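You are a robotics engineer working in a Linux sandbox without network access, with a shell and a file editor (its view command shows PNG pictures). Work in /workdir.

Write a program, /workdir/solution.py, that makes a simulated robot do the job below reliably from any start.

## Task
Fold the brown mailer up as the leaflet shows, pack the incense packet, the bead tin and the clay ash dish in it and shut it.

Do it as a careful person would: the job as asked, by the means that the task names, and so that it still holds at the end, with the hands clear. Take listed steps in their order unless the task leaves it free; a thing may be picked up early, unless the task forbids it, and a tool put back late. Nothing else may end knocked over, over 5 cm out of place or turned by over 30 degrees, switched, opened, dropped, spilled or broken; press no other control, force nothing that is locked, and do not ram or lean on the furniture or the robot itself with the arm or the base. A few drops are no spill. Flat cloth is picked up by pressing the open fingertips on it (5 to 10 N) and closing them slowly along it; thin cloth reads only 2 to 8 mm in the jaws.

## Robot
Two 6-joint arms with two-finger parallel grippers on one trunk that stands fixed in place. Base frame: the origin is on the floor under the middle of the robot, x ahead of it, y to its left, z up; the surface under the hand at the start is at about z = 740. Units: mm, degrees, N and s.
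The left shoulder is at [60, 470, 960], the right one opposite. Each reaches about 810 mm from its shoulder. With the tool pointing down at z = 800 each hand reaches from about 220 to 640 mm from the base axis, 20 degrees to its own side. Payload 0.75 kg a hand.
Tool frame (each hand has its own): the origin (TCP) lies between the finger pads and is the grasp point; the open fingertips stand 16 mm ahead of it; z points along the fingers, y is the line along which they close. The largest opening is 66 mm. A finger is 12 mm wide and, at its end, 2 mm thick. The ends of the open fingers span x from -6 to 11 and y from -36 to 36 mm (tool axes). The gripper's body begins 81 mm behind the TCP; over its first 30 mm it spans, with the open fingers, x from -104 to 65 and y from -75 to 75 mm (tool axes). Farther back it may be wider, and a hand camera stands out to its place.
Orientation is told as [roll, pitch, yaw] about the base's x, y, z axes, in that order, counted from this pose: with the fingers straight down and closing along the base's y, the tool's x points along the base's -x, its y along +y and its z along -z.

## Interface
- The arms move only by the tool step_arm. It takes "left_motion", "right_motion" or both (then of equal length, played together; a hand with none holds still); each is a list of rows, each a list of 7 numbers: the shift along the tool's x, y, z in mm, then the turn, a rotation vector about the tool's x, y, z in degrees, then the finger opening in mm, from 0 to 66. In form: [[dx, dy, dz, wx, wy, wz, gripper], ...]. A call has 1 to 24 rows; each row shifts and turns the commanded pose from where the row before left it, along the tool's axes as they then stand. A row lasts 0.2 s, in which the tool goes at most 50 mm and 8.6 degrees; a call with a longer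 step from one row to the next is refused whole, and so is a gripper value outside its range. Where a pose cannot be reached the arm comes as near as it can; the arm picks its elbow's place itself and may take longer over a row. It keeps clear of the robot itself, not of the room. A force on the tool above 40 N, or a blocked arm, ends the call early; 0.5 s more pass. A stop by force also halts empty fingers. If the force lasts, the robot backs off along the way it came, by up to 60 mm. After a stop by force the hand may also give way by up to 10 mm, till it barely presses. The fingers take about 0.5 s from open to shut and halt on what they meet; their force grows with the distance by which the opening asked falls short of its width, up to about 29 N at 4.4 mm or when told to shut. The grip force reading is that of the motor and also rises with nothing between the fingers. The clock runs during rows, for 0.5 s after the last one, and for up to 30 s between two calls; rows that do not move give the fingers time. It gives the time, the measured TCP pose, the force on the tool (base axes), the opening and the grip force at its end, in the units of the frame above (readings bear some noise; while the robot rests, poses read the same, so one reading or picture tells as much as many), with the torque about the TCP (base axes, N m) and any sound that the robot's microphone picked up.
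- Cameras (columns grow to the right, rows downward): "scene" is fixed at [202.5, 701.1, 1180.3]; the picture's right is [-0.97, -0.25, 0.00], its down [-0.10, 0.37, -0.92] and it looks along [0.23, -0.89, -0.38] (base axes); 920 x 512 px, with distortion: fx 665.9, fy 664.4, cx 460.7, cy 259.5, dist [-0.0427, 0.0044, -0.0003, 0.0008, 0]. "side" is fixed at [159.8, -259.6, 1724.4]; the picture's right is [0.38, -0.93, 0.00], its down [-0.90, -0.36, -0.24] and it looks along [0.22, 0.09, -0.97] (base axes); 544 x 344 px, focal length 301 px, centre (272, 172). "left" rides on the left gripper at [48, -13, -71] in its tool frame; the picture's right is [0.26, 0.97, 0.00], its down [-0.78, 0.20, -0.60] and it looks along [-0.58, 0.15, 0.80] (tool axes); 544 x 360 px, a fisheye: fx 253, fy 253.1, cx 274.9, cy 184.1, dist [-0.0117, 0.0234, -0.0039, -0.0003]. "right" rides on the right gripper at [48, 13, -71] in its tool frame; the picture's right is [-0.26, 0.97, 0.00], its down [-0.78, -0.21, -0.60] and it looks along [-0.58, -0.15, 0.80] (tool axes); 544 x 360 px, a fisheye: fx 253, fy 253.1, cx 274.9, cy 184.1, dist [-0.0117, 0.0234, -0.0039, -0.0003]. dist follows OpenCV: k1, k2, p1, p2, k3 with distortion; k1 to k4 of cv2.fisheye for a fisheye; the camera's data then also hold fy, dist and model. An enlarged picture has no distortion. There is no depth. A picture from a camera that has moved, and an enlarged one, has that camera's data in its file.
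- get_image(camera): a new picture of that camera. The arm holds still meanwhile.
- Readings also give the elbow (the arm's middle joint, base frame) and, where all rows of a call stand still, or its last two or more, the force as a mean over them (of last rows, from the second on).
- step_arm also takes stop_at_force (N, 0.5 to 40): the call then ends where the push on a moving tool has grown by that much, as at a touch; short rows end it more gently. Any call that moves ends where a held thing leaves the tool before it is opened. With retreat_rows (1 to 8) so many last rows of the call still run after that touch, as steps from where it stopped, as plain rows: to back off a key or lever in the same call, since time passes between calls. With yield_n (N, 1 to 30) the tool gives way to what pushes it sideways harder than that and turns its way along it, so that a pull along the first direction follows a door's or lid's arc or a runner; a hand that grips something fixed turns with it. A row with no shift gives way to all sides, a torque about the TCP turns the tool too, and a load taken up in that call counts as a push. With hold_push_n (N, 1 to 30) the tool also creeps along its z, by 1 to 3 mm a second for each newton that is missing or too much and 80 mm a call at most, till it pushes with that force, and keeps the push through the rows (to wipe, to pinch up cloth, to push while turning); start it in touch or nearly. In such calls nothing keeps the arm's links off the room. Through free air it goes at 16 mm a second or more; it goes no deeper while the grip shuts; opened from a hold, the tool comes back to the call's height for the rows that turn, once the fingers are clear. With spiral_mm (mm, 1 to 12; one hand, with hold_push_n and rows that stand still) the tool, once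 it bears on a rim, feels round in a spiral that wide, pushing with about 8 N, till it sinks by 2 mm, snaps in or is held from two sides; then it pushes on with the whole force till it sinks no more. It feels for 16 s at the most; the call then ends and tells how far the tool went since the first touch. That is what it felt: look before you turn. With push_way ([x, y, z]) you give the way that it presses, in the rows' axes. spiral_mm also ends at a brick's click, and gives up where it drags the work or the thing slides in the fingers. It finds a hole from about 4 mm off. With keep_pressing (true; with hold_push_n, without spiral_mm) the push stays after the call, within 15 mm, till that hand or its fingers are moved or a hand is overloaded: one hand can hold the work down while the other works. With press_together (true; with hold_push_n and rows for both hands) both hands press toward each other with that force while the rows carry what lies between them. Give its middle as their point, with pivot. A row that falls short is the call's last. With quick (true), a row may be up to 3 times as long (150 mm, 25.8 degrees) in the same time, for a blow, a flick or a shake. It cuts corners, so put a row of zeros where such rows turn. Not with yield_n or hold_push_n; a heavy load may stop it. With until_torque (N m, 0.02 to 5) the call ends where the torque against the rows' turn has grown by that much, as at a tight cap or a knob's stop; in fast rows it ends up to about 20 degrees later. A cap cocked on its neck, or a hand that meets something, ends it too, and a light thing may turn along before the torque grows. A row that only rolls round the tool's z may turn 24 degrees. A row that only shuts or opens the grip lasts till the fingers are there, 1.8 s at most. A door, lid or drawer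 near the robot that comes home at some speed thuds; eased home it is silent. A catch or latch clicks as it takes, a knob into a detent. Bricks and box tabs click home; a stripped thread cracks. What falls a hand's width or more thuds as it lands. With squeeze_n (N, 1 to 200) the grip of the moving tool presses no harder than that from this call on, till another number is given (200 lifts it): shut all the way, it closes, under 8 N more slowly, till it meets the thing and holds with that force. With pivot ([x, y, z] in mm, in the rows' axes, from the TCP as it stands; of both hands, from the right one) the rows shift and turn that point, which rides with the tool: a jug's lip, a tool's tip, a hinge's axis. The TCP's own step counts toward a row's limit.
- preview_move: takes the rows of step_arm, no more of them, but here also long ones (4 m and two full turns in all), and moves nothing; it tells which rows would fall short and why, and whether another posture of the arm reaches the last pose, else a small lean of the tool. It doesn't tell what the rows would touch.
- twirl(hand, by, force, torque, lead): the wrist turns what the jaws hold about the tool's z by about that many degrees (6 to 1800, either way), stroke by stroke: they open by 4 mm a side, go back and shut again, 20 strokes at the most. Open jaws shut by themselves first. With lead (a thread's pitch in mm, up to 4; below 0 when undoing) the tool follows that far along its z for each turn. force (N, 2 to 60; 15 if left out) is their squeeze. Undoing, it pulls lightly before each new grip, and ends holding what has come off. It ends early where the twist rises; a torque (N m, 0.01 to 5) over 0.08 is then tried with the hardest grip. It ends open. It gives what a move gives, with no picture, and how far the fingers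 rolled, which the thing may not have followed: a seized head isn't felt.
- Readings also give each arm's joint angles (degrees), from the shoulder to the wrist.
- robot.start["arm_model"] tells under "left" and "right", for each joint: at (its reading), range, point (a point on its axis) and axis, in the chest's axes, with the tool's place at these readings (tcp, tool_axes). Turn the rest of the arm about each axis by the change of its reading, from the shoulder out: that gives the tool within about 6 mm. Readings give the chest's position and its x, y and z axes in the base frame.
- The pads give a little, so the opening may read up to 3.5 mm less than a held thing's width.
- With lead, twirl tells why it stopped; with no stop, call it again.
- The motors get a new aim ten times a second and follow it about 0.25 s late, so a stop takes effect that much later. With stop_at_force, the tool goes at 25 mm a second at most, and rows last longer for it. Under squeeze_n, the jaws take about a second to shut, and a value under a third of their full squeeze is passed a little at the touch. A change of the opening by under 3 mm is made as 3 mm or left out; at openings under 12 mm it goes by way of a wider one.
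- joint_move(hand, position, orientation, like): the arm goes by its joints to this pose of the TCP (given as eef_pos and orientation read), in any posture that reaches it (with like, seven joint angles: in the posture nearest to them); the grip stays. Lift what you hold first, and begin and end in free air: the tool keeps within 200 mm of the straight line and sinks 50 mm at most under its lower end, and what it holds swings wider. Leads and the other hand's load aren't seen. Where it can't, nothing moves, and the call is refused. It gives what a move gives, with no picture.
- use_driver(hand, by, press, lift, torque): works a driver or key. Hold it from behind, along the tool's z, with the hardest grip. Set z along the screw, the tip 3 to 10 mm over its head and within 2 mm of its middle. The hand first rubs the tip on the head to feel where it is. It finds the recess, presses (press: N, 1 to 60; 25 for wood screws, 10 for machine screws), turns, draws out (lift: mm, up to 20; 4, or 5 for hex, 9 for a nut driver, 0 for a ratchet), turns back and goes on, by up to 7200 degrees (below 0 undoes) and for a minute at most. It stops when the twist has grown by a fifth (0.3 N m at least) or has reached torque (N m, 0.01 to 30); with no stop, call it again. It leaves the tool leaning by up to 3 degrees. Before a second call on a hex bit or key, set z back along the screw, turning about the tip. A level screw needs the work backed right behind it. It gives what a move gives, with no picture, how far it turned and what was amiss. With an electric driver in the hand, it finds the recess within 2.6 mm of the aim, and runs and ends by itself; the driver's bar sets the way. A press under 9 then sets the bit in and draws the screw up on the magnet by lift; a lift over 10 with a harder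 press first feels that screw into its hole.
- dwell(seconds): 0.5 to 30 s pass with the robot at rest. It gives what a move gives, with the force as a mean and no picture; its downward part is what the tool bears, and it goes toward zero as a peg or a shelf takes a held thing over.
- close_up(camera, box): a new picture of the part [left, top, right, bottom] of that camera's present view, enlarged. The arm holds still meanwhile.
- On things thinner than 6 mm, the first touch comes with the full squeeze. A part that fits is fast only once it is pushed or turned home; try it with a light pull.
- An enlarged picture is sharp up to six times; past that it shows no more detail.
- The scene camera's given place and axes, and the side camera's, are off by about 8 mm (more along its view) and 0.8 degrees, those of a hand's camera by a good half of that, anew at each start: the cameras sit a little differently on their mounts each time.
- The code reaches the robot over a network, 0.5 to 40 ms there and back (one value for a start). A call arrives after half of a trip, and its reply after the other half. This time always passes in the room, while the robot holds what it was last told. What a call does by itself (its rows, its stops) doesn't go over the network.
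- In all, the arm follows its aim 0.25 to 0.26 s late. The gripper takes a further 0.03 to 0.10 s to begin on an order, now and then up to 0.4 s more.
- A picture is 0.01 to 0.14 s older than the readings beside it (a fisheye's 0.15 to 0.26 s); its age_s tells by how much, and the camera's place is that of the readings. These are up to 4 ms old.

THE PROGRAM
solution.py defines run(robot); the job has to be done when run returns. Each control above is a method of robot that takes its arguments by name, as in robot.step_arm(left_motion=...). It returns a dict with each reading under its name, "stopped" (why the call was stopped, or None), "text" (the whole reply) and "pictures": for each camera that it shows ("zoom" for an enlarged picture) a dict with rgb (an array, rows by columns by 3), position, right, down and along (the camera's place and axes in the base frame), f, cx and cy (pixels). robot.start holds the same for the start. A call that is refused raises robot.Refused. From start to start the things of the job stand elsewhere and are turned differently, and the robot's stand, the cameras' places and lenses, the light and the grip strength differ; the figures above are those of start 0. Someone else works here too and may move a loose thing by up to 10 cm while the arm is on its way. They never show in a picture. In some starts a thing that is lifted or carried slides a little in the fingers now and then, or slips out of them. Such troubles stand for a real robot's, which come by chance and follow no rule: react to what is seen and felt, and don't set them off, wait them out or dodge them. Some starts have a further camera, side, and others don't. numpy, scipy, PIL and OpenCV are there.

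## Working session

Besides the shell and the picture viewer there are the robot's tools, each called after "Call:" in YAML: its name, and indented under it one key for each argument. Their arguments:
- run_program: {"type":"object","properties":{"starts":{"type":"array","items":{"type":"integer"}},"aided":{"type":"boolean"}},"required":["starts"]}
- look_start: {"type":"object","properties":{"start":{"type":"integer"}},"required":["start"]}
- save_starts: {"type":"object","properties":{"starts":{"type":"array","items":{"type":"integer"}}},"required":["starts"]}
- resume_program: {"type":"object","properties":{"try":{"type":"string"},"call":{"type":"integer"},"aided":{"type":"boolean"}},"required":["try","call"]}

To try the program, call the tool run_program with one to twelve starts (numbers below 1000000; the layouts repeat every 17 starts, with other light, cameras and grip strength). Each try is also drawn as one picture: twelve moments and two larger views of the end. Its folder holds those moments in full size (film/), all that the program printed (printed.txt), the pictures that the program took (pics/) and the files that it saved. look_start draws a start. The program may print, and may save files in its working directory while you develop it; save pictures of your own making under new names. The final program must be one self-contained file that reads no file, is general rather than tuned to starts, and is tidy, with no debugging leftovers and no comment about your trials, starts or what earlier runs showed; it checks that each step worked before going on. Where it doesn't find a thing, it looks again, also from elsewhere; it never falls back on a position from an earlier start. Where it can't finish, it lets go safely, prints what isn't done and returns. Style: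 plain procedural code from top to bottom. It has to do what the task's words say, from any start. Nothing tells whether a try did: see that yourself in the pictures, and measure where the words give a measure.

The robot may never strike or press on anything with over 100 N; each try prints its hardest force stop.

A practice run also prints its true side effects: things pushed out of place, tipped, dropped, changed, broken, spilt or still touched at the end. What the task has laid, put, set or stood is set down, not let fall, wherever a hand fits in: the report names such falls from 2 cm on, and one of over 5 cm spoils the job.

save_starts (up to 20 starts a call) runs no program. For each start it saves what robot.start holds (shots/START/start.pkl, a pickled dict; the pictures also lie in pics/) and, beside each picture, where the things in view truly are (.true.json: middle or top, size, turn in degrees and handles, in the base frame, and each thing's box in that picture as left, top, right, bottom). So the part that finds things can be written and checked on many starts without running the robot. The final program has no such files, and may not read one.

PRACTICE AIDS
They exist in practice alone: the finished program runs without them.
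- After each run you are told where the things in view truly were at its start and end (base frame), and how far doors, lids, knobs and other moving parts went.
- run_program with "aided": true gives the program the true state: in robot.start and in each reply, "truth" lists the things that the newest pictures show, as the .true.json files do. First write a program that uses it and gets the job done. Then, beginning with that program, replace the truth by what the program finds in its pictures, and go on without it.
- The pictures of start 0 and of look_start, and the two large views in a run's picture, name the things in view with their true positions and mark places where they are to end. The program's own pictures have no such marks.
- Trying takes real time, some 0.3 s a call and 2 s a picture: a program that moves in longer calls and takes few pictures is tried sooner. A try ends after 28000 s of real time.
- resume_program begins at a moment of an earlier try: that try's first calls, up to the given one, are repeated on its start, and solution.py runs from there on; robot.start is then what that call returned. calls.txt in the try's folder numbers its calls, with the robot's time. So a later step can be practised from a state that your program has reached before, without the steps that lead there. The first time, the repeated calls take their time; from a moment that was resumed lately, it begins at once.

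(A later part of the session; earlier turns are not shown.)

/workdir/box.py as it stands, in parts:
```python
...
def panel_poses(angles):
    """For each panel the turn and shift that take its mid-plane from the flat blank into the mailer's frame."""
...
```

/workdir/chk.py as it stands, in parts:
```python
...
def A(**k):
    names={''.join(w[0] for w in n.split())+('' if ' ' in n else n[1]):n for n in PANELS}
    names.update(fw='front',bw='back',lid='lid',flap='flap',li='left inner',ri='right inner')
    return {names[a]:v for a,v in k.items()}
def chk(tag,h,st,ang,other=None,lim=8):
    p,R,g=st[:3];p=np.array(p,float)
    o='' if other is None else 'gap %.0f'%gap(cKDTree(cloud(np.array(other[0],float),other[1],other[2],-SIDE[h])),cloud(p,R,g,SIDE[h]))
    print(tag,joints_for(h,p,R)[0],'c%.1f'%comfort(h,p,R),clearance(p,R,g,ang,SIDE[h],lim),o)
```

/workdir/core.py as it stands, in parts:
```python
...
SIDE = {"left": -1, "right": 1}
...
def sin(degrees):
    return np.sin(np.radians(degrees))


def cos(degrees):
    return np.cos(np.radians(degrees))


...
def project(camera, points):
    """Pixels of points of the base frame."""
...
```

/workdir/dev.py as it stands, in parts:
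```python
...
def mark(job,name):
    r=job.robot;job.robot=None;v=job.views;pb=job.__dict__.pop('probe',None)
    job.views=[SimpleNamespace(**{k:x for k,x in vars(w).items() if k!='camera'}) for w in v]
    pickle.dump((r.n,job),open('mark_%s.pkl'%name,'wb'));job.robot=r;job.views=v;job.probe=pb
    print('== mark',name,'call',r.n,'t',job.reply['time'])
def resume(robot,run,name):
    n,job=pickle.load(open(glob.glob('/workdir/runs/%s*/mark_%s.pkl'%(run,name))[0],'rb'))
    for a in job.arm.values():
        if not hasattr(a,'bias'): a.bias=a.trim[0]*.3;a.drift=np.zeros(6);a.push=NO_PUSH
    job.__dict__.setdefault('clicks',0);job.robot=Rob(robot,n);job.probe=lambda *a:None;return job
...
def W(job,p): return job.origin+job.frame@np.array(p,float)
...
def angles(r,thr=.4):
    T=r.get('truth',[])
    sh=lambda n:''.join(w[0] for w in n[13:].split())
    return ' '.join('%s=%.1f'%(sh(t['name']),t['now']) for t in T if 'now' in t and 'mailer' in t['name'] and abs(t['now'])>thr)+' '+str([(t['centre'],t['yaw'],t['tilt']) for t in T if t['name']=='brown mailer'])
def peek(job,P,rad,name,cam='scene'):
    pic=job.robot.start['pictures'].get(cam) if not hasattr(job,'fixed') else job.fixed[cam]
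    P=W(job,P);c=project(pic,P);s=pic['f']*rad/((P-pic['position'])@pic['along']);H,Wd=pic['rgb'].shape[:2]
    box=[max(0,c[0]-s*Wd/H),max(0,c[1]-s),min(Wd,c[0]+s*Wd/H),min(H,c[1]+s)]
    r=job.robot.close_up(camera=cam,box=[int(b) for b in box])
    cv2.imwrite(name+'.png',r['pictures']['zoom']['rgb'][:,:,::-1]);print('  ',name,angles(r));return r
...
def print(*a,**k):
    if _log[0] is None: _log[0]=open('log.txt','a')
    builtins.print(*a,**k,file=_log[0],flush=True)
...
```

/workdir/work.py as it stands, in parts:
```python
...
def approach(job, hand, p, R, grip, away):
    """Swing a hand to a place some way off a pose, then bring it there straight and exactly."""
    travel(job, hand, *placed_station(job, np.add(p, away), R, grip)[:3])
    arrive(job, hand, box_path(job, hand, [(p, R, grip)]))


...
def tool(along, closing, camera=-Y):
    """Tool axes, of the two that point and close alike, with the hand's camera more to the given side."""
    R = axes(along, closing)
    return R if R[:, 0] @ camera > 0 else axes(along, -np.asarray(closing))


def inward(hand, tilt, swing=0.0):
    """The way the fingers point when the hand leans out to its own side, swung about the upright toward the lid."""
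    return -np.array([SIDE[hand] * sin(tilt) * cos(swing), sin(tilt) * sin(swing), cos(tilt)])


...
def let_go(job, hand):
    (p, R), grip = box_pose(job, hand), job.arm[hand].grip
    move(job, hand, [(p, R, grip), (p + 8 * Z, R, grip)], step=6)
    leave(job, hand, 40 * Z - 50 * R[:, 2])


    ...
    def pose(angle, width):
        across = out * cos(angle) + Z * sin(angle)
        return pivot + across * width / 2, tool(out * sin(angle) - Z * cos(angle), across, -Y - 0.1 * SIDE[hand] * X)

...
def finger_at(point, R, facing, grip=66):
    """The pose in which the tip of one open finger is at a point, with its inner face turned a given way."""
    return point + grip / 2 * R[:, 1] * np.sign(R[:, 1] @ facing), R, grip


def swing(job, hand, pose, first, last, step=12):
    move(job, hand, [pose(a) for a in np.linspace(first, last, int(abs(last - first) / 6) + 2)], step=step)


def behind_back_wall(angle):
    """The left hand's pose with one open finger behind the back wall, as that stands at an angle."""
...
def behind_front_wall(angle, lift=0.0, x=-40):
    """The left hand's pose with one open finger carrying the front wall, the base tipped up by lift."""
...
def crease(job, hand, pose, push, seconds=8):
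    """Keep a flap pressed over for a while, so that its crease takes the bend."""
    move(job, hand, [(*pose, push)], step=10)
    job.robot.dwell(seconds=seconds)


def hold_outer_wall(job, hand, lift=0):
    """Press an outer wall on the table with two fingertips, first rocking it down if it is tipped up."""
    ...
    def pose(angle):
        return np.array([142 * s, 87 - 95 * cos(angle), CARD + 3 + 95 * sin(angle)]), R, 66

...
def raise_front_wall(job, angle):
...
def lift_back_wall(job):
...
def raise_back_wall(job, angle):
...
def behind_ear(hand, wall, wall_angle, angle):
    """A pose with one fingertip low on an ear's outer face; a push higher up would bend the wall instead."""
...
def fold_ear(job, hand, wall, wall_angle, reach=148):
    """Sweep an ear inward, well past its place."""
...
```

```bash
cd /workdir && cat box.py work.py
```

```text
from core import *

# ---------------------------------------------------------------- the mailer

def mirrored(half):
    return half + [(-x, y) for x, y in half[::-1] if x]


def mailer_panels():
    """Each panel's parent, a point on its crease, the way it lies from there, and its outline on the flat blank."""
    panels = {"base": (None, (0, 0), (0, 0), mirrored([(93.2, -54), (93.2, 54)])),
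              "front": ("base", (0, -54), (0, -1), mirrored([(0, -106), (8, -109), (11, -117), (90, -117), (90, -54)])),
              "back": ("base", (0, 54), (0, 1), mirrored([(90, 54), (90, 117)])),
              "lid": ("back", (0, 117), (0, 1), mirrored([(82, 117), (82, 222)])),
              "flap": ("lid", (0, 222), (0, 1), mirrored([(77.5, 222), (77.5, 256), (75.5, 265), (71, 272),
                                                          (64, 276.4), (55.5, 277.8)]))}
    ear = [(90, 56.2), (135.3, 56.2), (139.5, 60), (139.5, 99.4), (114.6, 113.1), (90, 115.3)]
    for hand, s in SIDE.items():
        for name, parent, x, outline in (
                ("front ear", "front", 90, [(x, -y) for x, y in ear[::-1]]), ("back ear", "back", 90, ear),
                ("outer", "base", 93.2, [(93.2, -55.3), (156.2, -55.3), (156.2, 55.3), (93.2, 55.3)]),
                ("top", hand + " outer", 156.2, [(156.2, -51.3), (163.2, -51.3), (163.2, 51.3), (156.2, 51.3)]),
                ("inner", hand + " top", 163.2, [(163.2, -51.3), (223.4, -48.4), (223.4, 48.4), (163.2, 51.3)]),
                ("wing", "lid", 82, [(82, 120), (101.6, 125.4), (109.4, 130.7), (135.9, 163.2), (135.9, 195.3),
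                                     (82, 214.3)])):
            panels[hand + " " + name] = (parent, (s * x, 0), (s, 0), [(s * x, y) for x, y in outline[::s]])
    return panels


PANELS = mailer_panels()


def panel_poses(angles):
    """For each panel the turn and shift that take its mid-plane from the flat blank into the mailer's frame."""
    poses = {"base": (np.eye(3), CARD / 2 * Z)}
    for name, (parent, point, out, _) in PANELS.items():
        if parent:
            (R, p), point, fold = poses[parent], np.r_[point, 0.0], turn([out[1], -out[0], 0], angles.get(name, 0))
            poses[name] = (R @ fold, p + R @ (point - fold @ point))
    return poses
from box import *

# ---------------------------------------------------------------- working in the mailer's frame

def placed_station(job, p, R, grip, push=NO_PUSH):
    return job.origin + job.frame @ np.asarray(p, float), job.frame @ R, grip, job.frame @ np.asarray(push, float)


def box_path(job, hand, stations, step=25.0):
    return line_path(job, hand, [placed_station(job, *station) for station in stations], step)


def move(job, hand, stations, step=25.0, rest=0, **options):
    """Take the fingertips through stations of (tip, axes, opening[, push]) in the mailer's frame."""
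    path = box_path(job, hand, stations, step)
    stopped = play(job, {hand: path + path[-1:] * rest}, **options)
    if stopped:
        raise Failed("the %s hand was stopped: %s" % (hand, stopped))


def approach(job, hand, p, R, grip, away):
    """Swing a hand to a place some way off a pose, then bring it there straight and exactly."""
    travel(job, hand, *placed_station(job, np.add(p, away), R, grip)[:3])
    arrive(job, hand, box_path(job, hand, [(p, R, grip)]))


def box_pose(job, hand):
    """The aim of a hand's fingertips, in the mailer's frame."""
    p, R = aim_pose(job, hand)
    return job.frame.T @ (p - job.origin), job.frame.T @ R


def leave(job, hand, *shifts):
    """Take a hand straight away by some shifts in the mailer's frame."""
    p, R = box_pose(job, hand)
    move(job, hand, [(q, R, job.arm[hand].grip) for q in p + np.cumsum(shifts, 0)])


def tool(along, closing, camera=-Y):
    """Tool axes, of the two that point and close alike, with the hand's camera more to the given side."""
    R = axes(along, closing)
    return R if R[:, 0] @ camera > 0 else axes(along, -np.asarray(closing))


def inward(hand, tilt, swing=0.0):
    """The way the fingers point when the hand leans out to its own side, swung about the upright toward the lid."""
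    return -np.array([SIDE[hand] * sin(tilt) * cos(swing), sin(tilt) * sin(swing), cos(tilt)])


def hold_down(job, hand, x, y, R, force=20, grip=0):
    """Press the fingertips on flat card, so that the mailer stays where it is."""
    p = np.array([SIDE[hand] * x, y, CARD + np.abs(R[2]) @ [5, 2, 0]])
    approach(job, hand, p + 5 * Z, R, grip, 60 * Z - 30 * R[:, 2])
    move(job, hand, [(p, R, grip), (p, R, grip, -force * Z)], step=6)


def let_go(job, hand):
    (p, R), grip = box_pose(job, hand), job.arm[hand].grip
    move(job, hand, [(p, R, grip), (p + 8 * Z, R, grip)], step=6)
    leave(job, hand, 40 * Z - 50 * R[:, 2])


def drag(job, lie):
    """Slide the flat blank to a new lie with a hand pressed on each outer wall."""
    start, paths = job.lies[-1], {hand: [] for hand in SIDE}
    count = int(max(np.linalg.norm((lie - start)[:2]) / 10, abs(lie[2] - start[2]) / 4)) + 2
    for hand in SIDE:
        hold_down(job, hand, 125, 0, tool(inward(hand, 35), X), force=7)
    for hand in SIDE:
        (p, R), stations = box_pose(job, hand), []
        for share in np.linspace(0, 1, count):
            origin, frame = lie_frame(start + (lie - start) * share)
            stations.append([origin + frame @ p, job.frame @ R, 0])
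        for a, b in zip(stations, stations[1:]):
            paths[hand].append((tip_joints(hand, *b[:2]), 0, 3.5 * unit(b[0] - a[0] + 1e-6) - 7 * Z))
    play(job, paths)
    job.lies.append(lie)
    job.origin, job.frame = lie_frame(lie)
    for hand in SIDE:
        let_go(job, hand)


def pry(job, hand, pivot, out, length, angle):
    """Tip up a flap that lies flat: one fingertip presses at its crease while the other grips its far edge."""
    grip, pivot, press = min(66.0, length + 5), np.array([*pivot, CARD]), -26 * Z
    flat = -np.degrees((CARD - 0.5) / grip)

    def pose(angle, width):
        across = out * cos(angle) + Z * sin(angle)
        return pivot + across * width / 2, tool(out * sin(angle) - Z * cos(angle), across, -Y - 0.1 * SIDE[hand] * X)

    p, R = pose(flat, grip)
    approach(job, hand, p + 6 * Z, R, grip, 50 * Z)
    job.probe('hover')
    move(job, hand, [(p, R, grip), (p, R, grip, press)], step=5)
    job.probe('press')
    move(job, hand, [(*pose(flat, length), length - 15, press)], rest=5, squeeze_n=10)
    width = job.reply[hand + "_opening"]
    job.probe('shut')
    caught = abs(width - length) < 9 and job.reply[hand + "_grip_force"] > 4
    if not caught:
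        angle = flat
    move(job, hand, [(*pose(a, width), length - 15, press) for a in np.linspace(flat, angle, 7)[1:]], step=10)
    job.probe('up')
    width = job.reply[hand + "_opening"]
    caught = caught and width > length - 10
    grip = min(66.0, width + 5)
    p, R = pose(angle, grip)
    move(job, hand, [(*pose(angle, width), grip, press), (p, R, grip, press / 3), (p + 3 * Z, R, grip)], step=10,
         rest=1, squeeze_n=200)
    leave(job, hand, 15 * Z - 20 * R[:, 2])
    return caught


def between(keys, value):
    """The row of a table that belongs to a value of its first column, read between the rows."""
    keys = np.array(keys, float)
    return [np.interp(value, keys[:, 0], column) for column in keys.T[1:]]


def finger_at(point, R, facing, grip=66):
    """The pose in which the tip of one open finger is at a point, with its inner face turned a given way."""
    return point + grip / 2 * R[:, 1] * np.sign(R[:, 1] @ facing), R, grip


def swing(job, hand, pose, first, last, step=12):
    move(job, hand, [pose(a) for a in np.linspace(first, last, int(abs(last - first) / 6) + 2)], step=step)


def behind_back_wall(angle):
    """The left hand's pose with one open finger behind the back wall, as that stands at an angle."""
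    tilt, swung, roll = between([(18, 65, 0, 12), (50, 71, 5, 45), (70, 71, 16, 66), (90, 69, 27, 84),
                                 (110, 64, 40, 104), (144, 55, 55, 123)], angle)
    facing = turn(X, roll) @ Z
    touch = np.array([-74, 54, CARD / 2]) + turn(X, angle) @ [0, 50, -CARD / 2]
    return finger_at(touch, tool(inward("left", tilt, swung), facing, -Y - Z), facing)


def behind_front_wall(angle, lift=0.0, x=-40):
    """The left hand's pose with one open finger carrying the front wall, the base tipped up by lift."""
    lean = angle + lift
    way = np.array([0, -cos(lean), sin(lean)])
    crease = np.array([x, 54 - 108 * cos(lift), CARD / 2 + 108 * sin(lift)]) + CARD / 2 * np.cross(X, way)
    if lean < 90:
        touch = crease + 63 * way - np.interp(lean, [15, 50, 90], [12, 25, 15 + lift / 4]) * Z
    else:
        touch = crease + (48 - lift / 4) * way
    return finger_at(touch, tool(inward("left", lift / 4), Y, X), Y)


def on_back_ear(angle, grip=0):
    """The left hand's pose with the flat back ear between its fingers, as the back wall stands at an angle."""
    up = turn(X, angle) @ Y
    return np.array([-106, 54, CARD / 2]) + 32 * up, tool(X * sin(45) - up * cos(45), np.cross(X, up), -X), grip


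def crease(job, hand, pose, push, seconds=8):
    """Keep a flap pressed over for a while, so that its crease takes the bend."""
    move(job, hand, [(*pose, push)], step=10)
    job.robot.dwell(seconds=seconds)


def hold_outer_wall(job, hand, lift=0):
    """Press an outer wall on the table with two fingertips, first rocking it down if it is tipped up."""
    R, s = tool(inward(hand, 40), Y, SIDE[hand] * X), SIDE[hand]

    def pose(angle):
        return np.array([142 * s, 87 - 95 * cos(angle), CARD + 3 + 95 * sin(angle)]), R, 66

    travel(job, hand, *placed_station(job, *pose(max(lift + 15, 35)))[:3])
    swing(job, hand, pose, max(lift + 15, 35), 3)
    move(job, hand, [pose(0), (*pose(0), -24 * Z)], step=6)


def loosen_walls(job):
    """Pry up the front wall, and by it tip up the base, so that the back wall comes off the table too."""
    def pose(lift):
        return behind_front_wall(np.interp(lift, [0, 12, 70], [18, 32, 40]), lift)

    hold_outer_wall(job, "left")
    pry(job, "right", (165, 0), X, 58.4, 38)
    hold_down(job, "right", 72, 100, axes(inward("right", 35, 15), turn(Z, 200) @ X))
    let_go(job, "left")
    pry(job, "left", (-165, 0), -X, 58.4, 38)
    pry(job, "left", (-40, -58.5), -Y, 58.5, 50)
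    p, R, grip = pose(0)
    approach(job, "left", p - 8 * Y, R, grip, 50 * Z)
    swing(job, "left", pose, 0, 77)
    job.robot.dwell(seconds=4)
    swing(job, "left", pose, 77, 36)
    leave(job, "left", [-30, -10, 60])
    let_go(job, "right")
    hold_outer_wall(job, "right", lift=40)


def raise_front_wall(job, angle):
    p, R, grip = behind_front_wall(angle)
    approach(job, "left", p - 8 * Y, R, grip, 50 * Z)
    swing(job, "left", behind_front_wall, angle, 138)
    crease(job, "left", behind_front_wall(140), 13 * np.array([0, sin(25), -cos(25)]))
    swing(job, "left", behind_front_wall, 134, 70)
    leave(job, "left", [-20, 0, 70])


def lift_back_wall(job):
    p, R, grip = on_back_ear(50, 50)
    approach(job, "left", p, R, grip, -60 * R[:, 2])
    move(job, "left", [(p, R, 0)], rest=4)
    swing(job, "left", on_back_ear, 50, 104)
    job.robot.dwell(seconds=4)
    swing(job, "left", on_back_ear, 104, 60)
    p, R, grip = on_back_ear(60, 30)
    move(job, "left", [(p, R, grip), (p, R, grip), (p - 50 * R[:, 2], R, grip)])


def raise_back_wall(job, angle):
    p, R, grip = behind_back_wall(angle - 18)
    approach(job, "left", p - 75 * X, R, grip, 20 * Z)
    move(job, "left", [(p, R, grip)], step=12)
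    swing(job, "left", behind_back_wall, angle - 18, 138)
    crease(job, "left", behind_back_wall(140), 11 * np.array([0, -sin(20), -cos(20)]))
    swing(job, "left", behind_back_wall, 134, 66)
    leave(job, "left", [-90, 10, 20])


def behind_ear(hand, wall, wall_angle, angle):
    """A pose with one fingertip low on an ear's outer face; a push higher up would bend the wall instead."""
    name, s, end = "%s %s ear" % (hand, wall), SIDE[hand], 1 if wall == "back" else -1
    R, p = panel_poses({wall: wall_angle, name: angle})[name]
    tilt, swung, grip = between({"back": [(10, 50, 22, 40), (60, 50, 10, 22), (90, 50, -2, 20), (125, 50, -12, 0)],
                                 "front": [(10, 48, -14, 40), (60, 48, -8, 22), (90, 48, -5, 20), (125, 48, 0, 0)]}[wall],
                                angle)
    along = inward(hand, tilt, swung)
    hand_axes = tool(along, np.cross(along, Z), -Z)
    off = CARD / 2 + abs(R[:, 2] @ hand_axes[:, 0]) * 5.5
    return finger_at(p + R @ [130 * s, 68 * end, -off], hand_axes, -end * Y, grip)


def fold_ear(job, hand, wall, wall_angle, reach=148):
    """Sweep an ear inward, well past its place."""
    s = SIDE[hand]

    def pose(angle):
        return behind_ear(hand, wall, wall_angle, angle)

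    p, R, grip = pose(-24)
    approach(job, hand, p, R, grip, 50 * s * X + 20 * Z)
    swing(job, hand, pose, -24, 40)
    job.probe(wall)
    swing(job, hand, pose, 40, reach)
    crease(job, hand, pose(reach), -1.0 * s * X)
    job.probe(wall)
    swing(job, hand, pose, reach, 125)
    leave(job, hand, 25 * s * X + 3 * Z, 55 * s * X + 25 * Z)


def hold_floor(job, hand):
    """Press the mailer's floor down with one open finger, the hand astride the side wall on its own side."""
    R = tool(inward(hand, -3), X, Y)
    p, _, grip = finger_at(np.array([SIDE[hand] * 58, -18, CARD]), R, SIDE[hand] * X)
    approach(job, hand, p + 5 * Z, R, grip, 80 * Z)
    move(job, hand, [(p, R, grip), (p, R, grip, -18 * Z)], step=6)


def on_inner_wall(hand, outer, top, inner, reach):
    """A point on the outer face of an inner wall, some way from its crease."""
    R, p = panel_poses({hand + " outer": outer, hand + " top": top, hand + " inner": inner})[hand + " inner"]
    return p + R @ [SIDE[hand] * (163.2 + reach), -14, -CARD / 2]


def raise_side(job, hand):
    """Slip a finger under the tipped-up inner wall, and by it raise the outer wall and bend its top over."""
    s, R = SIDE[hand], tool(inward(hand, 55), X, -Y)
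    start = np.array([240 * s, -14, 4.5])
    approach(job, hand, *finger_at(start, R, Z), 50 * Z)
    folds = [(outer, 3) for outer in range(5, 95, 8)] + [(91, top) for top in range(12, 60, 10)]
    stations = [finger_at(on_inner_wall(hand, outer, top, 14, 40), R, Z) for outer, top in folds]
    move(job, hand, [finger_at(start - 30 * s * X, R, Z)] + stations[:6], step=14)
    job.probe("half")
    move(job, hand, stations[6:], step=14)
    job.probe("raised")
    job.robot.dwell(seconds=3)
    move(job, hand, stations[:5:-1])
    leave(job, hand, 50 * s * X + 30 * Z)


def astride(hand, x, z, out, tilt=0, push=0):
    """A pose with one fingertip in the box at x and z and the other outside the side wall, clear of the lid."""
    s, R = SIDE[hand], turn(X, 10) @ tool(inward(hand, tilt), X, Y)
    return (*finger_at(np.array([s * x, -8, z]), R, s * X, (out - x) / cos(tilt)), -push * Z)


ROLL = [(100, 96, 150, 12), (78, 91, 128, 12), (66, 80, 112, 12), (61, 68, 104, 12), (60, 59, 96, 12, 1),
        (59, 50, 94, 10, 2), (57, 39, 93.5, 8, 2), (56, 26, 94, 4, 2), (56, 12, 94, 0, 2), (56, 4, 94, 0, 4)]


def roll_side(job, hand):
    """Sweep the inner wall over the ears with one finger, down to the floor, while the other comes down outside."""
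    approach(job, hand, *astride(hand, 195, 92, 245, 12)[:3], 40 * Z)
    move(job, hand, [astride(hand, *station) for station in ROLL[:2]], step=14)
    move(job, hand, [astride(hand, *station) for station in ROLL[2:]], step=6)
    job.probe("down")


def clamp_side(job, hand):
    """Pinch a rolled side shut at its foot, which grips the ears in it, and press the mailer on the table."""
    move(job, hand, [astride(hand, 84, 4, 94.5, 0, 4)], step=2, squeeze_n=200)
    p, R = astride(hand, 85, 4, 95)[:2]
    move(job, hand, [(p, R, 0, -4 * Z)], rest=3)
    move(job, hand, [(p, R, 0, -20 * Z)], squeeze_n=9)
    job.probe("clamped")


def seat_side(job, hand):
    """From the clamp, take the side higher up and wipe it down till its tabs click into their slots."""
    p, R = astride(hand, 85, 4, 95)[:2]
    before = job.clicks
    for squeeze in (9, 14, 22):
        move(job, hand, [(p, R, 0), (p, R, 14), (p, R, 14), (p + 13 * Z, R, 14)], step=6)
        job.probe("up")
        move(job, hand, [(p + 13 * Z, R, 0)], rest=5, squeeze_n=squeeze)
        job.probe("pinch")
        move(job, hand, [(p + 11 * Z, R, 0, -10 * Z), (p, R, 0, -20 * Z)], step=3, rest=1)
        job.probe("wiped")
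        if job.clicks > before:
            return
    raise Failed("the tabs of the %s side did not click home" % hand)


def release_side(job, hand):
    p, R = astride(hand, 85, 4, 95)[:2]
    move(job, hand, [(p, R, 0), (p, R, 30), (p, R, 30), (p - 90 * R[:, 2], R, 30)], squeeze_n=200)


def on_ear(wall, angle, grip=0):
    """The left hand's pose with a folded ear between its fingers, as the ear's wall stands at an angle."""
    name, end = "left %s ear" % wall, 1 if wall == "back" else -1
    R, p = panel_poses({wall: angle, name: 90})[name]
    return p + R @ [-130, 69 * end, 0], turn(X, (22 if wall == "back" else 8) + end * (angle - 90)) @ tool(-Z, X, Y), grip


def square_wall(job, wall):
    """Take a wall by its left ear and turn it upright, against the grip on its right ear."""
    approach(job, "left", *on_ear(wall, 79, 36), -75 * on_ear(wall, 79)[1][:, 2])
    move(job, "left", [on_ear(wall, 79)], rest=5, squeeze_n=12)
    job.probe("pinched")
    move(job, "left", [(*on_ear(wall, angle), -push * Z) for angle, push in ((80, 4), (86, 5), (92, 6), (94, 10))], step=5)
    job.probe(wall)
    p, R, grip = on_ear(wall, 91, 24)
    move(job, "left", [(p, R, 0), (p, R, grip), (p, R, grip), (p - 75 * R[:, 2], R, grip)], squeeze_n=200)
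```

```bash
cd /workdir && cat dev.py chk.py clear.py solution.py v.sh
```

```text
from core import *
import core, pickle, os, glob, time
np.set_printoptions(precision=1,suppress=True,linewidth=220)
class Rob:
    def __init__(s,r,n=0): s.r=r;s.n=n;s.start=r.start;s.Refused=r.Refused;s.last=r.start;s.sounds=[]
    def __getattr__(s,k):
        f=getattr(s.r,k)
        def g(**kw):
            o=f(**kw);s.n+=1;s.last=o
            for l in o['text'].split('\n'):
                if 'sound' in l.lower() or 'click' in l or 'thud' in l or 'crack' in l: print('   [%d]'%s.n,l[:200])
            if k=='step_arm' and ('short' in o['text'] or 'reach' in o['text']): print('   [%d] SHORT'%s.n,[l[:200] for l in o['text'].split('\n') if 'short' in l or 'reach' in l])
            if o.get('stopped'): print('   [%d] STOP'%s.n,o['stopped'][:110])
            return o
        return g
def mark(job,name):
    r=job.robot;job.robot=None;v=job.views;pb=job.__dict__.pop('probe',None)
    job.views=[SimpleNamespace(**{k:x for k,x in vars(w).items() if k!='camera'}) for w in v]
    pickle.dump((r.n,job),open('mark_%s.pkl'%name,'wb'));job.robot=r;job.views=v;job.probe=pb
    print('== mark',name,'call',r.n,'t',job.reply['time'])
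def resume(robot,run,name):
    n,job=pickle.load(open(glob.glob('/workdir/runs/%s*/mark_%s.pkl'%(run,name))[0],'rb'))
    for a in job.arm.values():
        if not hasattr(a,'bias'): a.bias=a.trim[0]*.3;a.drift=np.zeros(6);a.push=NO_PUSH
    job.__dict__.setdefault('clicks',0);job.robot=Rob(robot,n);job.probe=lambda *a:None;return job
def truth_lie(r):
    m=[t for t in r['truth'] if t['name']=='brown mailer'][0]
    return np.array([*m['centre'][:2],m['yaw']],float)
def W(job,p): return job.origin+job.frame@np.array(p,float)
def show(job,h,tag=''):
    p,R=tip_pose(job,h);a,A=aim_pose(job,h);r=job.reply
    print(tag,h[0],'aim',job.frame.T@(a-job.origin),'at',job.frame.T@(p-job.origin),'rot %.1f'%np.linalg.norm(turn_vector(A.T@R)),'F',job.frame.T@r[h+'_wrist_force'],'g',r[h+'_opening'],r[h+'_grip_force'])
def angles(r,thr=.4):
    T=r.get('truth',[])
    sh=lambda n:''.join(w[0] for w in n[13:].split())
    return ' '.join('%s=%.1f'%(sh(t['name']),t['now']) for t in T if 'now' in t and 'mailer' in t['name'] and abs(t['now'])>thr)+' '+str([(t['centre'],t['yaw'],t['tilt']) for t in T if t['name']=='brown mailer'])
def peek(job,P,rad,name,cam='scene'):
    pic=job.robot.start['pictures'].get(cam) if not hasattr(job,'fixed') else job.fixed[cam]
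    P=W(job,P);c=project(pic,P);s=pic['f']*rad/((P-pic['position'])@pic['along']);H,Wd=pic['rgb'].shape[:2]
    box=[max(0,c[0]-s*Wd/H),max(0,c[1]-s),min(Wd,c[0]+s*Wd/H),min(H,c[1]+s)]
    r=job.robot.close_up(camera=cam,box=[int(b) for b in box])
    cv2.imwrite(name+'.png',r['pictures']['zoom']['rgb'][:,:,::-1]);print('  ',name,angles(r));return r
import builtins
_log=[None]
def print(*a,**k):
    if _log[0] is None: _log[0]=open('log.txt','a')
    builtins.print(*a,**k,file=_log[0],flush=True)
def MR(job,z,y): return job.frame@axes(np.array(z,float),np.array(y,float))
def go(job,h,way,step=25.,rest=0,pr=True,**k):
    path=line_path(job,h,[(W(job,p),R,g,*[job.frame@np.array(f,float) for f in F]) for p,R,g,*F in way],step)
    st=play(job,{h:path+path[-1:]*rest},**k)
    if pr: show(job,h)
    return st
def hpic(job,h,name):
    r=job.robot.get_image(camera=h);cv2.imwrite(name+'.png',r['pictures'][h]['rgb'][:,:,::-1]);print('  ',name,angles(r));return r
def hold(job,h,P,R,F=12,g=0):
    P=np.array(P,float);travel(job,h,W(job,P+[0,0,60]),R,g);go(job,h,[(P+[0,0,7],R,g)],pr=False);learn_lead(job,h);go(job,h,[(P,R,g),(P,R,g,[0,0,-F])],step=6)

def arr(job,h,way,step=25.,pr=True):
    arrive(job,h,line_path(job,h,[(W(job,p),R,g) for p,R,g in way],step))
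    if pr: print('  arrive',h,job.frame.T@(tip_pose(job,h)[0]-W(job,way[-1][0])))
_play=core.play
def play(job,paths,**k):
    st=_play(job,paths,**k)
    pickle.dump({h:(inverse(h,*job.arm[h].sent),read_joints(job,h),job.reply[h+'_wrist_force'],job.reply[h+'_wrist_torque'],job.arm[h].way.copy()) for h in SIDE},open('trace.pkl','ab'))
    return st
core.play=play
def truth_ang(job):
    return angles(job.robot.get_image(camera='scene'))
def pry(job,h,A,u,g,phi,press=14,sq=8,name=None,low=1.0):
    """A: pivot finger's place (2d), u: outward, g: opening"""
    u=np.array(u,float);w=np.cross(u,Z);A=np.array([A[0],A[1],CARD])
    d0=-np.degrees((CARD-low)/g)
    def pose(f,lift=0):
        v=u*cos(f)+Z*sin(f);zz=u*sin(f)-Z*cos(f)
        R=MR(job,zz,v);R2=MR(job,zz,-v)
        tip=A+v*g/2+Z*lift
        q1,q2=tip_joints(h,W(job,tip),R),tip_joints(h,W(job,tip),R2)
        return tip,(R if abs(q1[5])<abs(q2[5]) else R2)
    p,R=pose(d0,40);travel(job,h,W(job,p),R,g)
    p,R=pose(d0,6);arr(job,h,[(p,R,g)])
    p,R=pose(d0);go(job,h,[(p,R,g),(p,R,g,[0,0,-press])],step=5)
    if name: peek(job,p,45,name+'a')
    go(job,h,[(p,R,g-20,[0,0,-press])],rest=5,squeeze_n=sq)
    if name: peek(job,p,45,name+'b')
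    for f0,f1 in zip(np.linspace(d0,phi,3),np.linspace(d0,phi,3)[1:]):
        go(job,h,[(*pose(f),g-20,[0,0,-press]) for f in np.linspace(f0,f1,4)[1:]],step=10)
        if name: peek(job,p,45,name+'c%d'%f1)
    p1,R=pose(phi)
    go(job,h,[(p1,R,66),(p1,R,66),(p1-job.frame.T@R[:,2]*25+Z*10,R,66)],squeeze_n=200)
    if name: peek(job,p,45,name+'d')
    go(job,h,[(p+Z*110,pose(0)[1],66)],pr=False)
def preview(job,h,stations):
    p0,R0=job.arm[h].sent;rows=[]
    for tip,R,g in stations:
        p=tip-R@TIP
        rows.append([*map(float,R0.T@(p-p0)),*map(float,turn_vector(R0.T@R)),float(g)]);p0,R0=p,R
    return job.robot.preview_move(**{h+'_motion':rows})
import work
work.play=play
from work import *
def truth_show(job,tag=''):
    r=job.robot.get_image(camera='scene');print('  T',tag,angles(r));return r
def refind(job):
    for h in SIDE:
        for tilt,toward,spin,dist in (CALIBRATION_VIEWS[0],CALIBRATION_VIEWS[4]):
            R=leaning(h,tilt,toward,spin);tip=looking_at(h,job.origin+job.frame@[0,50,0]-30*SIDE[h]*Y,R,dist)
            travel(job,h,tip,R,66,rest=2);print(view_blank(job,h,1.0));calibrate(job)
        park(job,h)
    print('lie',job.lies[-1])
def hzoom(job,h,P,rad,name):
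    v=hand_view(job,h);c=project(v.camera,W(job,P));s=253*rad/np.linalg.norm(W(job,P)-v.camera['position'])
    r=job.robot.close_up(camera=h,box=[int(max(0,c[0]-s*1.5)),int(max(0,c[1]-s)),int(min(544,c[0]+s*1.5)),int(min(360,c[1]+s))])
    cv2.imwrite(name+'.png',r['pictures']['zoom']['rgb'][:,:,::-1])
def state(job,tag='',cams=('scene','side'),thr=2.5):
    T={}
    for c in cams:
        try: r=job.robot.get_image(camera=c)
        except job.robot.Refused: continue
        for t in r['truth']: T[t['name']]=t
    print('  S',tag,angles({'truth':list(T.values())},thr));return T
def true_lie(job,T=None):
    T=T or state(job,'lie');m=T['brown mailer'];job.lies.append(np.array([*m['centre'][:2],m['yaw']],float)+job.__dict__.get('off',np.array([-.5,-1.9,-.5])))
    job.origin,job.frame=lie_frame(job.lies[-1])
def ang(job,tag,h,keys,cam='side'):
    r=job.robot.get_image(camera=cam);sh=lambda n:''.join(w[0] for w in n[13:].split())
    d={sh(t['name']):t['now'] for t in r['truth'] if 'now' in t and 'mailer' in t['name']}
    p,R=tip_pose(job,h);q=job.reply
    print(tag,' '.join('%s=%.0f'%(k,d[k]) for k in keys.split() if k in d),'| at',job.frame.T@(p-job.origin),'F',job.frame.T@q[h+'_wrist_force'],'g',q[h+'_opening'],q[h+'_grip_force']);return d
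def tab(job,t,h='left',cam='scene'):
    r=job.robot.get_image(camera=cam);sh=lambda n:''.join(w[0] for w in n[13:].split())
    d={sh(t['name']):t['now'] for t in r['truth'] if 'now' in t and 'mailer' in t['name']};c=h[0]
    o,t_,i=[d.get(c+k,np.nan) for k in('ow','wt','iw')];x=93.2+63*cos(o)+7*cos(o+t_)+64*cos(o+t_+i);z=1.45+63*sin(o)+7*sin(o+t_)+64*sin(o+t_+i)
    q=job.reply;print(t,o,t_,i,'tab %.2f %.2f'%(x,z),'at',job.frame.T@(tip_pose(job,h)[0]-job.origin),'F',job.frame.T@q[h+'_wrist_force'],'g',q[h+'_opening'],q[h+'_grip_force'],[l for l in q['text'].split('\n') if not l.startswith(('left','right','chest','time'))] or '')
from clear import *
from work import *
def A(**k):
    names={''.join(w[0] for w in n.split())+('' if ' ' in n else n[1]):n for n in PANELS}
    names.update(fw='front',bw='back',lid='lid',flap='flap',li='left inner',ri='right inner')
    return {names[a]:v for a,v in k.items()}
def chk(tag,h,st,ang,other=None,lim=8):
    p,R,g=st[:3];p=np.array(p,float)
    o='' if other is None else 'gap %.0f'%gap(cKDTree(cloud(np.array(other[0],float),other[1],other[2],-SIDE[h])),cloud(p,R,g,SIDE[h]))
    print(tag,joints_for(h,p,R)[0],'c%.1f'%comfort(h,p,R),clearance(p,R,g,ang,SIDE[h],lim),o)
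"""offline clearance of the hand against the mailer (mailer frame)"""
from box import *
def frustum(a,b,n=12):
    # a,b: (d,x0,x1,y0,y1)
    P=[]
    for t in np.linspace(0,1,n):
        d,x0,x1,y0,y1=np.array(a)*(1-t)+np.array(b)*t
        for u in np.linspace(0,1,max(3,int((x1-x0)/4))):
            P+=[(x0+(x1-x0)*u,y0,-d),(x0+(x1-x0)*u,y1,-d)]
        for u in np.linspace(0,1,max(2,int((y1-y0)/4))):
            P+=[(x0,y0+(y1-y0)*u,-d),(x1,y0+(y1-y0)*u,-d)]
    return np.array(P)
FING=np.r_[frustum((0,-5.5,5.5,0,2),(62,-28,28,0,31),25),frustum((62,-28,28,0,31),(91,-28,28,0,31),8)]
def hand_points(g,s=1):
    return {'f+':FING+[0,g/2,0],'f-':FING*[1,-1,1]-[0,g/2,0],'rail':frustum((91,-22,18,-75,75),(116,-22,18,-75,75),7),
      'body':frustum((116,-35,35,-35,35),(250,-40,40,-40,40),25),'cam':frustum((86,20,63,-25+13*s,25+13*s),(115,20,63,-25+13*s,25+13*s),7),
      'dummy':frustum((106,-117,-20,-25,25),(151,-117,-20,-25,25),10)}
def poly_dist(P,poly):
    poly=np.array(poly,float);a=poly;b=np.roll(poly,-1,0);d=b-a
    w=P[:,None,:2]-a;t=np.clip((w*d).sum(2)/(d*d).sum(1),0,1);e=np.linalg.norm(w-t[...,None]*d,axis=2).min(1)
    c=((a[:,1]>P[:,None,1])!=(b[:,1]>P[:,None,1]))&(P[:,None,0]<a[:,0]+(P[:,None,1]-a[:,1])*d[:,0]/np.where(d[:,1]==0,1e-9,d[:,1]))
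    ins=c.sum(1)%2==1
    return np.where(ins,-e,e)
def clearance(tip,R,g,angles,s=1,lim=8,skip=6):
    out=[];poses=panel_poses(angles)
    for part,P in hand_points(g,s).items():
        P=P[-P[:,2]>=skip];Wd=P@R.T+tip
        if Wd[:,2].min()<lim and part[0]!='f' or Wd[:,2].min()<0: out.append('%s/table %.0f'%(part,Wd[:,2].min()))
        for n,(Rp,p) in poses.items():
            L=(Wd-p)@Rp;e=poly_dist(L,PANELS[n][3]);d=np.hypot(np.maximum(e,0),np.maximum(np.abs(L[:,2])-1.45,0))
            k=d.argmin()
            if d[k]<lim and not (abs(Rp[2,2])>.999 and p[2]<2 and d[k]>1):
                near=(np.abs(L[:,2])<3)&(e<0)
                out.append('%s/%s %.0f(d%.0f)'%(part,n,e[near].min() if near.any() else d[k],-P[k,2]))
    return out
def joints_for(h,tip,R,c=(360,30)):
    F=turn(Z,-90);q=tip_joints(h,np.array([*c,TABLE])+F@tip,F@R)
    return None if q is None else np.round(q).astype(int), comfortable(q)
from scipy.spatial import cKDTree
_cache={}
def cloud(tip,R,g,s=1,skip=0):
    k=(round(g),s,skip)
    if k not in _cache:
        P=np.concatenate(list(hand_points(g,s).values()));_cache[k]=P[-P[:,2]>=skip][::2]
    return _cache[k]@R.T+tip
def box_cloud(angles,step=4,only=None):
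    out=[]
    for n,(Rp,p) in panel_poses(angles).items():
        if only and not only(n): continue
        o=np.array(PANELS[n][3],float);lo,hi=o.min(0),o.max(0)
        G=np.stack(np.meshgrid(np.linspace(lo[0],hi[0],int((hi[0]-lo[0])/step)+2),np.linspace(lo[1],hi[1],int((hi[1]-lo[1])/step)+2)),-1).reshape(-1,2)
        G=G[poly_dist(G,o)<0.1]
        out.append(np.c_[G,np.zeros(len(G))]@Rp.T+p)
    return np.concatenate(out)
def tree(*clouds):
    P=np.concatenate(clouds);P=P[np.unique(np.round(P/3),axis=0,return_index=True)[1]]
    return cKDTree(P)
def gap(T,P): return T.query(P,distance_upper_bound=80)[0].min()
def depth_cloud(g,s):
    k=('d',round(g/2),s)
    if k not in _cache:
        H=hand_points(round(g/2)*2,s);_cache[k]=(np.concatenate(list(H.values()))[::2],np.concatenate([[n]*len(v) for n,v in H.items()])[::2])
    return _cache[k]
def margin(T,tip,R,g,s,contact=None,want=14,slope=.22,why=False):
    """smallest ratio of clearance to what is wanted; near the contact less is wanted"""
    P,N=depth_cloud(g,s);Wd=P@R.T+tip
    d=np.minimum(T.query(Wd,distance_upper_bound=40)[0]-1.4,Wd[:,2]-1.5)
    need=np.full(len(P),float(want))
    if contact is not None:
        r=np.linalg.norm(Wd-contact,axis=1);need=np.where(r<14,-1,np.minimum(want,slope*r))
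    m=np.where(need>0,d/np.maximum(need,1e-3),9);k=m.argmin()
    return (m[k],str(N[k]),round(-P[k,2]),Wd[k].round()) if why else m[k]
def comfort(h,tip,R,cs=((355,20),(385,40),(350,0))):
    F=turn(Z,-90);w=9
    for c in cs:
        q=tip_joints(h,np.array([*c,TABLE])+F@tip,F@R)
        if q is None: return -1
        w=min(w,(70-q[1])/10,(q[2]-35)/15,(q[4]-10)/12,(170-abs(q[5]))/15,(140-abs(q[3]))/15)
    P=depth_cloud(66,SIDE[h])[0]@R.T+tip
    return min(w,(355+P[:,1].min()-150)/20)
def search(f,x0,sc,n=500,seed=0):
    r=np.random.default_rng(seed);x=np.array(x0,float);b=f(x)
    for k in range(n):
        y=x+r.normal(size=len(x))*sc*(1.05-k/n)*r.choice([.3,1])
        v=f(y)
        if v>b: x,b=y,v
    return x,b
import sys; sys.path.insert(0,'/workdir')
from dev import *
def run(robot):
    job=resume(robot,'041_start4','loose');k=[0]
    def pr(t):
        r=job.robot.get_image(camera='scene');sh=lambda n:''.join(w[0] for w in n[13:].split())
        d={sh(t['name']):t['now'] for t in r['truth'] if 'now' in t and 'mailer' in t['name']}
        print(t,[(k,d.get(k)) for k in ('fw','lfe','rfe')],job.frame.T@(tip_pose(job,'left')[0]-job.origin),job.frame.T@job.reply['left_wrist_force'])
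    p, R, grip = behind_front_wall(20)
    approach(job, "left", p - 8 * Y, R, grip, 50 * Z)
    swing(job, "left", behind_front_wall, 20, 130)
    for F,secs,a in ((13,8,140),(22,8,143),(32,8,146),(32,30,146),(32,8,146)):
        swing(job, "left", behind_front_wall, 110, 138)
        crease(job, "left", behind_front_wall(a), F * np.array([0, sin(20), -cos(20)]),secs);pr((F,secs))
        swing(job, "left", behind_front_wall, 134, 68);job.robot.dwell(seconds=3);pr('rest')
    job.robot.dwell(seconds=30);pr('later')
    state(job)
#!/bin/bash
# v.sh cols height : log and montage of the newest run's a*.png
cd /workdir; d=$(ls -d runs/* | tail -1); [ -n "$3" ] && d=$(ls -d runs/$3*| tail -1)
cat $d/log.txt; tail -5 $d/printed.txt
f=$(ls -v $d/a*.png 2>/dev/null); [ -n "$f" ] && python3 mont.py a.png ${1:-3} ${2:-280} 0.8 $f
exit 0
```

```bash
cd /workdir && cat > t1.py <<'E'
from chk import *
R=tool(inward('right',40),Y,X);oth=(np.array([142,-8,6.]),R,66)
for a in (110,130,138,144,150,155):
    st=behind_back_wall(a)
    print(st[0].round(), (st[0]+st[1][:,1]*33).round(),(st[0]-st[1][:,1]*33).round())
    chk('bw%d'%a,'left',st,A(fw=88,bw=a,lfe=-15,rfe=-15,li=14,ri=14),oth)
for w,wa in (('front',88),('back',88)):
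  for a in (-50,-40,-30,-24):
    for h in SIDE:
        st=behind_ear(h,w,wa,a)
        k={('l' if h=='left' else 'r')+w[0]+'e':a+3}
        chk('%s %s %d'%(h,w,a),h,st,A(fw=88,bw=88,li=14,ri=14,**k))
E
python3 t1.py
```

```text
[-94.  12.  51.] [-74.  38.  49.] [-115.  -14.   53.]
bw110 [  24   51   85   61   82 -133] c1.6 ['f+/back 5(d8)', 'f+/lid 7(d8)'] gap inf
[-99.   1.  40.] [-74.  23.  41.] [-124.  -20.   40.]
bw130 [  27   52   81   53   83 -138] c1.6 ['f+/back 4(d8)'] gap inf
[-101.   -1.   34.] [-74.  18.  36.] [-128.  -21.   32.]
bw138 [  28   52   80   50   84 -141] c1.5 ['f+/back 4(d8)'] gap inf
[-102.   -3.   29.] [-74.  14.  32.] [-130.  -20.   26.]
bw144 [  28   53   78   47   84 -144] c1.4 ['f+/back 4(d8)'] gap inf
[-102.   -6.   25.] [-74.  11.  28.] [-130.  -23.   22.]
bw150 [  28   53   79   48   83 -144] c1.4 ['f+/back 3(d8)'] gap inf
[-102.   -8.   21.] [-74.   9.  24.] [-130.  -25.   18.]
bw155 [  29   53   80   48   83 -145] c1.4 ['f+/back 2(d8)'] gap inf
left front -50 [  41   29  140  137   39 -169] c-0.2 ['f-/left front ear -7(d8)'] 
right front -50 [  50   31  131  142   33 -165] c-0.2 ['f+/right front ear -7(d8)'] 
left front -40 [  39   29  140  135   39 -169] c-0.1 ['f-/left front ear -6(d10)'] 
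right front -40 [  48   31  131  140   33 -165] c-0.1 ['f+/right front ear -6(d10)'] 
left front -30 [  38   29  139  133   39 -168] c0.1 ['f-/left front ear -6(d26)'] 
right front -30 [  47   31  131  138   33 -164] c0.1 ['f+/right front ear -6(d26)'] 
left front -24 [  37   29  139  132   39 -168] c0.1 ['f-/left front ear -6(d28)'] 
right front -24 [  46   31  131  137   33 -163] c0.1 ['f+/right front ear -6(d28)'] 
left back -50 [  21   47   91   60   62 -131] c2.0 ['f+/left back ear -6(d10)'] 
right back -50 [  28   51   83   62   60 -124] c1.5 ['f-/right back ear -6(d10)'] 
left back -40 [  21   47   93   61   61 -132] c2.1 ['f+/left back ear -6(d26)'] 
right back -40 [  28   50   85   62   59 -125] c1.6 ['f-/right back ear -6(d26)'] 
left back -30 [  21   46   95   61   61 -133] c2.2 ['f+/left back ear -5(d26)'] 
right back -30 [  27   49   88   63   59 -127] c1.7 ['f-/right back ear -5(d26)'] 
left back -24 [  20   45   96   61   61 -134] c2.2 ['f+/left back ear -4(d26)'] 
right back -24 [  27   48   89   63   59 -128] c1.8 ['f-/right back ear -4(d26)'] 
```

```bash
cd /workdir && cat runs/061*/log.txt; ls runs | tail -5; cat runs/041_start4/log.txt | tail -30
```

```text
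(13, 8) [('fw', 139.9), ('lfe', -7.0), ('rfe', -7.0)] [-35.9  10.8  31.3] [ 2.  -4.1  7.4]
rest [('fw', 82.5), ('lfe', -1.1), ('rfe', -1.1)] [-39.2 -46.6  37.8] [ 4.1  2.7 -1.4]
(22, 8) [('fw', 147.3), ('lfe', -25.3), ('rfe', -25.3)] [-37.7  14.4  29.6] [ 1.1 -8.3 17.6]
rest [('fw', 87.5), ('lfe', -10.6), ('rfe', -10.6)] [-38.8 -46.9  37.7] [ 2.8  1.9 -0.3]
(32, 8) [('fw', 160.3), ('lfe', -69.8), ('rfe', -69.8)] [-39.3  16.8  25.6] [  0.4 -10.5  23. ]
rest [('fw', 94.2), ('lfe', -34.4), ('rfe', -34.4)] [-38.7 -46.7  37.6] [ 4.3  1.8 -0.8]
(32, 30) [('fw', 161.6), ('lfe', -74.8), ('rfe', -74.8)] [-43.   19.   21.5] [ 1.7 -8.2 20.8]
rest [('fw', 96.9), ('lfe', -42.7), ('rfe', -42.7)] [-38.9 -46.5  37.2] [ 3.   2.7 -1.2]
(32, 8) [('fw', 161.5), ('lfe', -74.6), ('rfe', -74.6)] [-43.8  20.5  19.7] [ 3.7 -6.7 17.5]
rest [('fw', 96.9), ('lfe', -42.7), ('rfe', -42.7)] [-38.6 -47.4  37.8] [ 3.2  3.1 -1.6]
later [('fw', 96.9), ('lfe', -42.7), ('rfe', -42.7)] [-38.6 -47.4  37.8] [ 3.2  3.1 -1.6]
  S  riw=13.9 fw=96.9 lfe=-42.7 rfe=-42.7 bw=25.1 [([374.0, 22.0, 742.0], -89.0, 0)]
057_start4
058_start4
059_start4
060_start4
061_start4
  S lie  [([373.0, 20.0, 742.0], -88.0, 0)]
shut [(66.0, 0.4), (60.5, 8.5)]
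up [(66.0, 0.1), (58.6, 8.4)]
shut [(59.8, 7.9), (0.0, 20.0)]
up [(58.6, 9.0), (0.0, 20.2)]
shut [(57.4, 7.6), (0.0, 20.2)]
up [(57.0, 8.2), (0.0, 19.9)]
   a1 rwt=1.1 riw=13.9 fw=43.8 bw=25.2 lwt=-0.6 [([372.0, 20.0, 742.0], -89.0, 0)]
  S  riw=13.9 fw=43.8 bw=25.2 [([372.0, 20.0, 742.0], -89.0, 0)]
== mark loose call 124 t 200.3
  S  riw=13.9 liw=14.0 [([369.0, 22.0, 742.0], -88.0, 0)]
== mark walls call 157 t 279.8
   a2 rwt=1.7 riw=13.9 lwt=-0.6 liw=13.9 rfe=-1.0 lfe=83.2 rbe=-0.9 lbe=87.8 [([369.0, 23.0, 742.0], -88.0, 0)]
  S  riw=13.9 liw=13.9 lfe=83.2 lbe=87.8 [([369.0, 23.0, 742.0], -88.0, 0)]
  S  liw=13.9 lfe=83.2 lbe=87.8 riw=13.9 [([369.0, 23.0, 742.0], -88.0, 0)]
   a3 lwt=1.2 liw=13.9 lfe=83.1 rwt=1.2 riw=13.9 lbe=87.7 rfe=83.8 rbe=81.3 [([369.0, 22.0, 742.0], -88.0, 0)]
  S  liw=13.9 lfe=83.1 riw=13.9 lbe=87.7 rfe=83.8 rbe=81.3 [([369.0, 22.0, 742.0], -88.0, 0)]
== mark ears call 211 t 384.7
```

```bash
cd /workdir && python3 - <<'E'
import re
s=open('work.py').read()
s=s.replace('''    swing(job, "left", behind_front_wall, angle, 138)
    crease(job, "left", behind_front_wall(140), 13 * np.array([0, sin(25), -cos(25)]))
''','''    swing(job, "left", behind_front_wall, angle, 138)
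    crease(job, "left", behind_front_wall(145), 25 * np.array([0, sin(20), -cos(20)]))
    job.probe("front")
''')
s=s.replace('''    crease(job, "left", behind_back_wall(140), 11 * np.array([0, -sin(20), -cos(20)]))
''','''    crease(job, "left", behind_back_wall(145), 20 * np.array([0, -sin(15), -cos(15)]))
    job.probe("back")
''')
s=s.replace('''    R, p = panel_poses({wall: wall_angle, name: angle})[name]
    tilt, swung, grip''','''    R, p = panel_poses({wall: wall_angle, name: max(angle, -10)})[name]
    short = max(-10 - angle, 0) * 0.7
    tilt, swung, grip''')
s=s.replace('''    return finger_at(p + R @ [130 * s, 68 * end, -off], hand_axes, -end * Y, grip)''','''    return finger_at(p + R @ [130 * s, 68 * end, -off] + short * end * Y, hand_axes, -end * Y, grip + short)''')
s=s.replace('''    p, R, grip = pose(-24)
    approach(job, hand, p, R, grip, 50 * s * X + 20 * Z)
    swing(job, hand, pose, -24, 40)
''','''    p, R, grip = pose(-46)
    approach(job, hand, p, R, grip, 50 * s * X + 20 * Z)
    swing(job, hand, pose, -46, 40)
''')
open('work.py','w').write(s)
E
cat >> dev.py <<'E'
def short_name(n): return ''.join(w[0] for w in n[13:].split())
def full(job,tag='',spots=((0,-54,40),(0,54,40)),cams=('scene',),thr=2.5,rad=40):
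    T={}
    for c in cams:
        if c not in job.fixed: continue
        for t in job.robot.get_image(camera=c)['truth']: T[t['name']]=t
    for P in spots:
        pic=job.fixed['scene'];P=W(job,P);c=project(pic,P);s=pic['f']*rad/((P-pic['position'])@pic['along'])
        for t in job.robot.close_up(camera='scene',box=[int(c[0]-s*1.8),int(c[1]-s),int(c[0]+s*1.8),int(c[1]+s)])['truth']: T[t['name']]=t
    print('  S',tag,angles({'truth':list(T.values())},thr));return T
def fixed(job,n): job.fixed=pickle.load(open('/workdir/shots/%d/start.pkl'%n,'rb'))['pictures']
E
cat > t1.py <<'E'
from chk import *
for w,wa in (('front',86),('back',86)):
  for a,e in ((-46,-35),(-46,0),(-30,-20)):
    for h in SIDE:
        st=behind_ear(h,w,wa,a)
        k={('l' if h=='left' else 'r')+w[0]+'e':e}
        chk('%s %s %d %d'%(h,w,a,e),h,st,A(fw=88,bw=88,li=14,ri=14,**k))
E
python3 t1.py
cat > solution.py <<'E'
import sys; sys.path.insert(0,'/workdir')
from dev import *
def run(robot):
    job=resume(robot,'041_start4','loose');fixed(job,4)
    job.probe=lambda t: full(job,t) if t in('front','back') and not hasattr(job,'ears') else None
    raise_front_wall(job,20)
    lift_back_wall(job)
    raise_back_wall(job,58)
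    full(job,'walls');peek(job,(0,0,50),150,'a1');mark(job,'walls');job.ears=1
    for w in('front','back'): fold_ear(job,'left',w,86)
    hold_outer_wall(job,'left');let_go(job,'right')
    for w in('front','back'): fold_ear(job,'right',w,86)
    full(job,'ears');peek(job,(0,0,50),150,'a2');mark(job,'ears')
E
```

```text
left front -46 -35 [  36   28  140  132   40 -169] c0.1 ['f-/left front ear 5(d8)'] 
right front -46 -35 [  46   31  132  138   34 -165] c0.1 ['f+/right front ear 5(d8)'] 
left front -46 0 [  36   28  140  132   40 -169] c0.1 [] 
right front -46 0 [  46   31  132  138   34 -165] c0.1 [] 
left front -30 -20 [  36   29  139  131   39 -168] c0.1 ['f-/left front ear 6(d21)'] 
right front -30 -20 [  45   31  131  136   34 -163] c0.2 ['f+/right front ear 6(d21)'] 
left back -46 -35 [  19   45   95   60   62 -134] c2.2 ['f+/left back ear 5(d8)'] 
right back -46 -35 [  26   48   89   62   59 -128] c1.8 ['f-/right back ear 5(d8)'] 
left back -46 0 [  19   45   95   60   62 -134] c2.2 [] 
right back -46 0 [  26   48   89   62   59 -128] c1.8 [] 
left back -30 -20 [  20   45   97   61   61 -135] c2.3 ['f+/left back ear 7(d16)'] 
right back -30 -20 [  27   48   90   63   59 -128] c1.9 ['f-/right back ear 7(d16)'] 
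```

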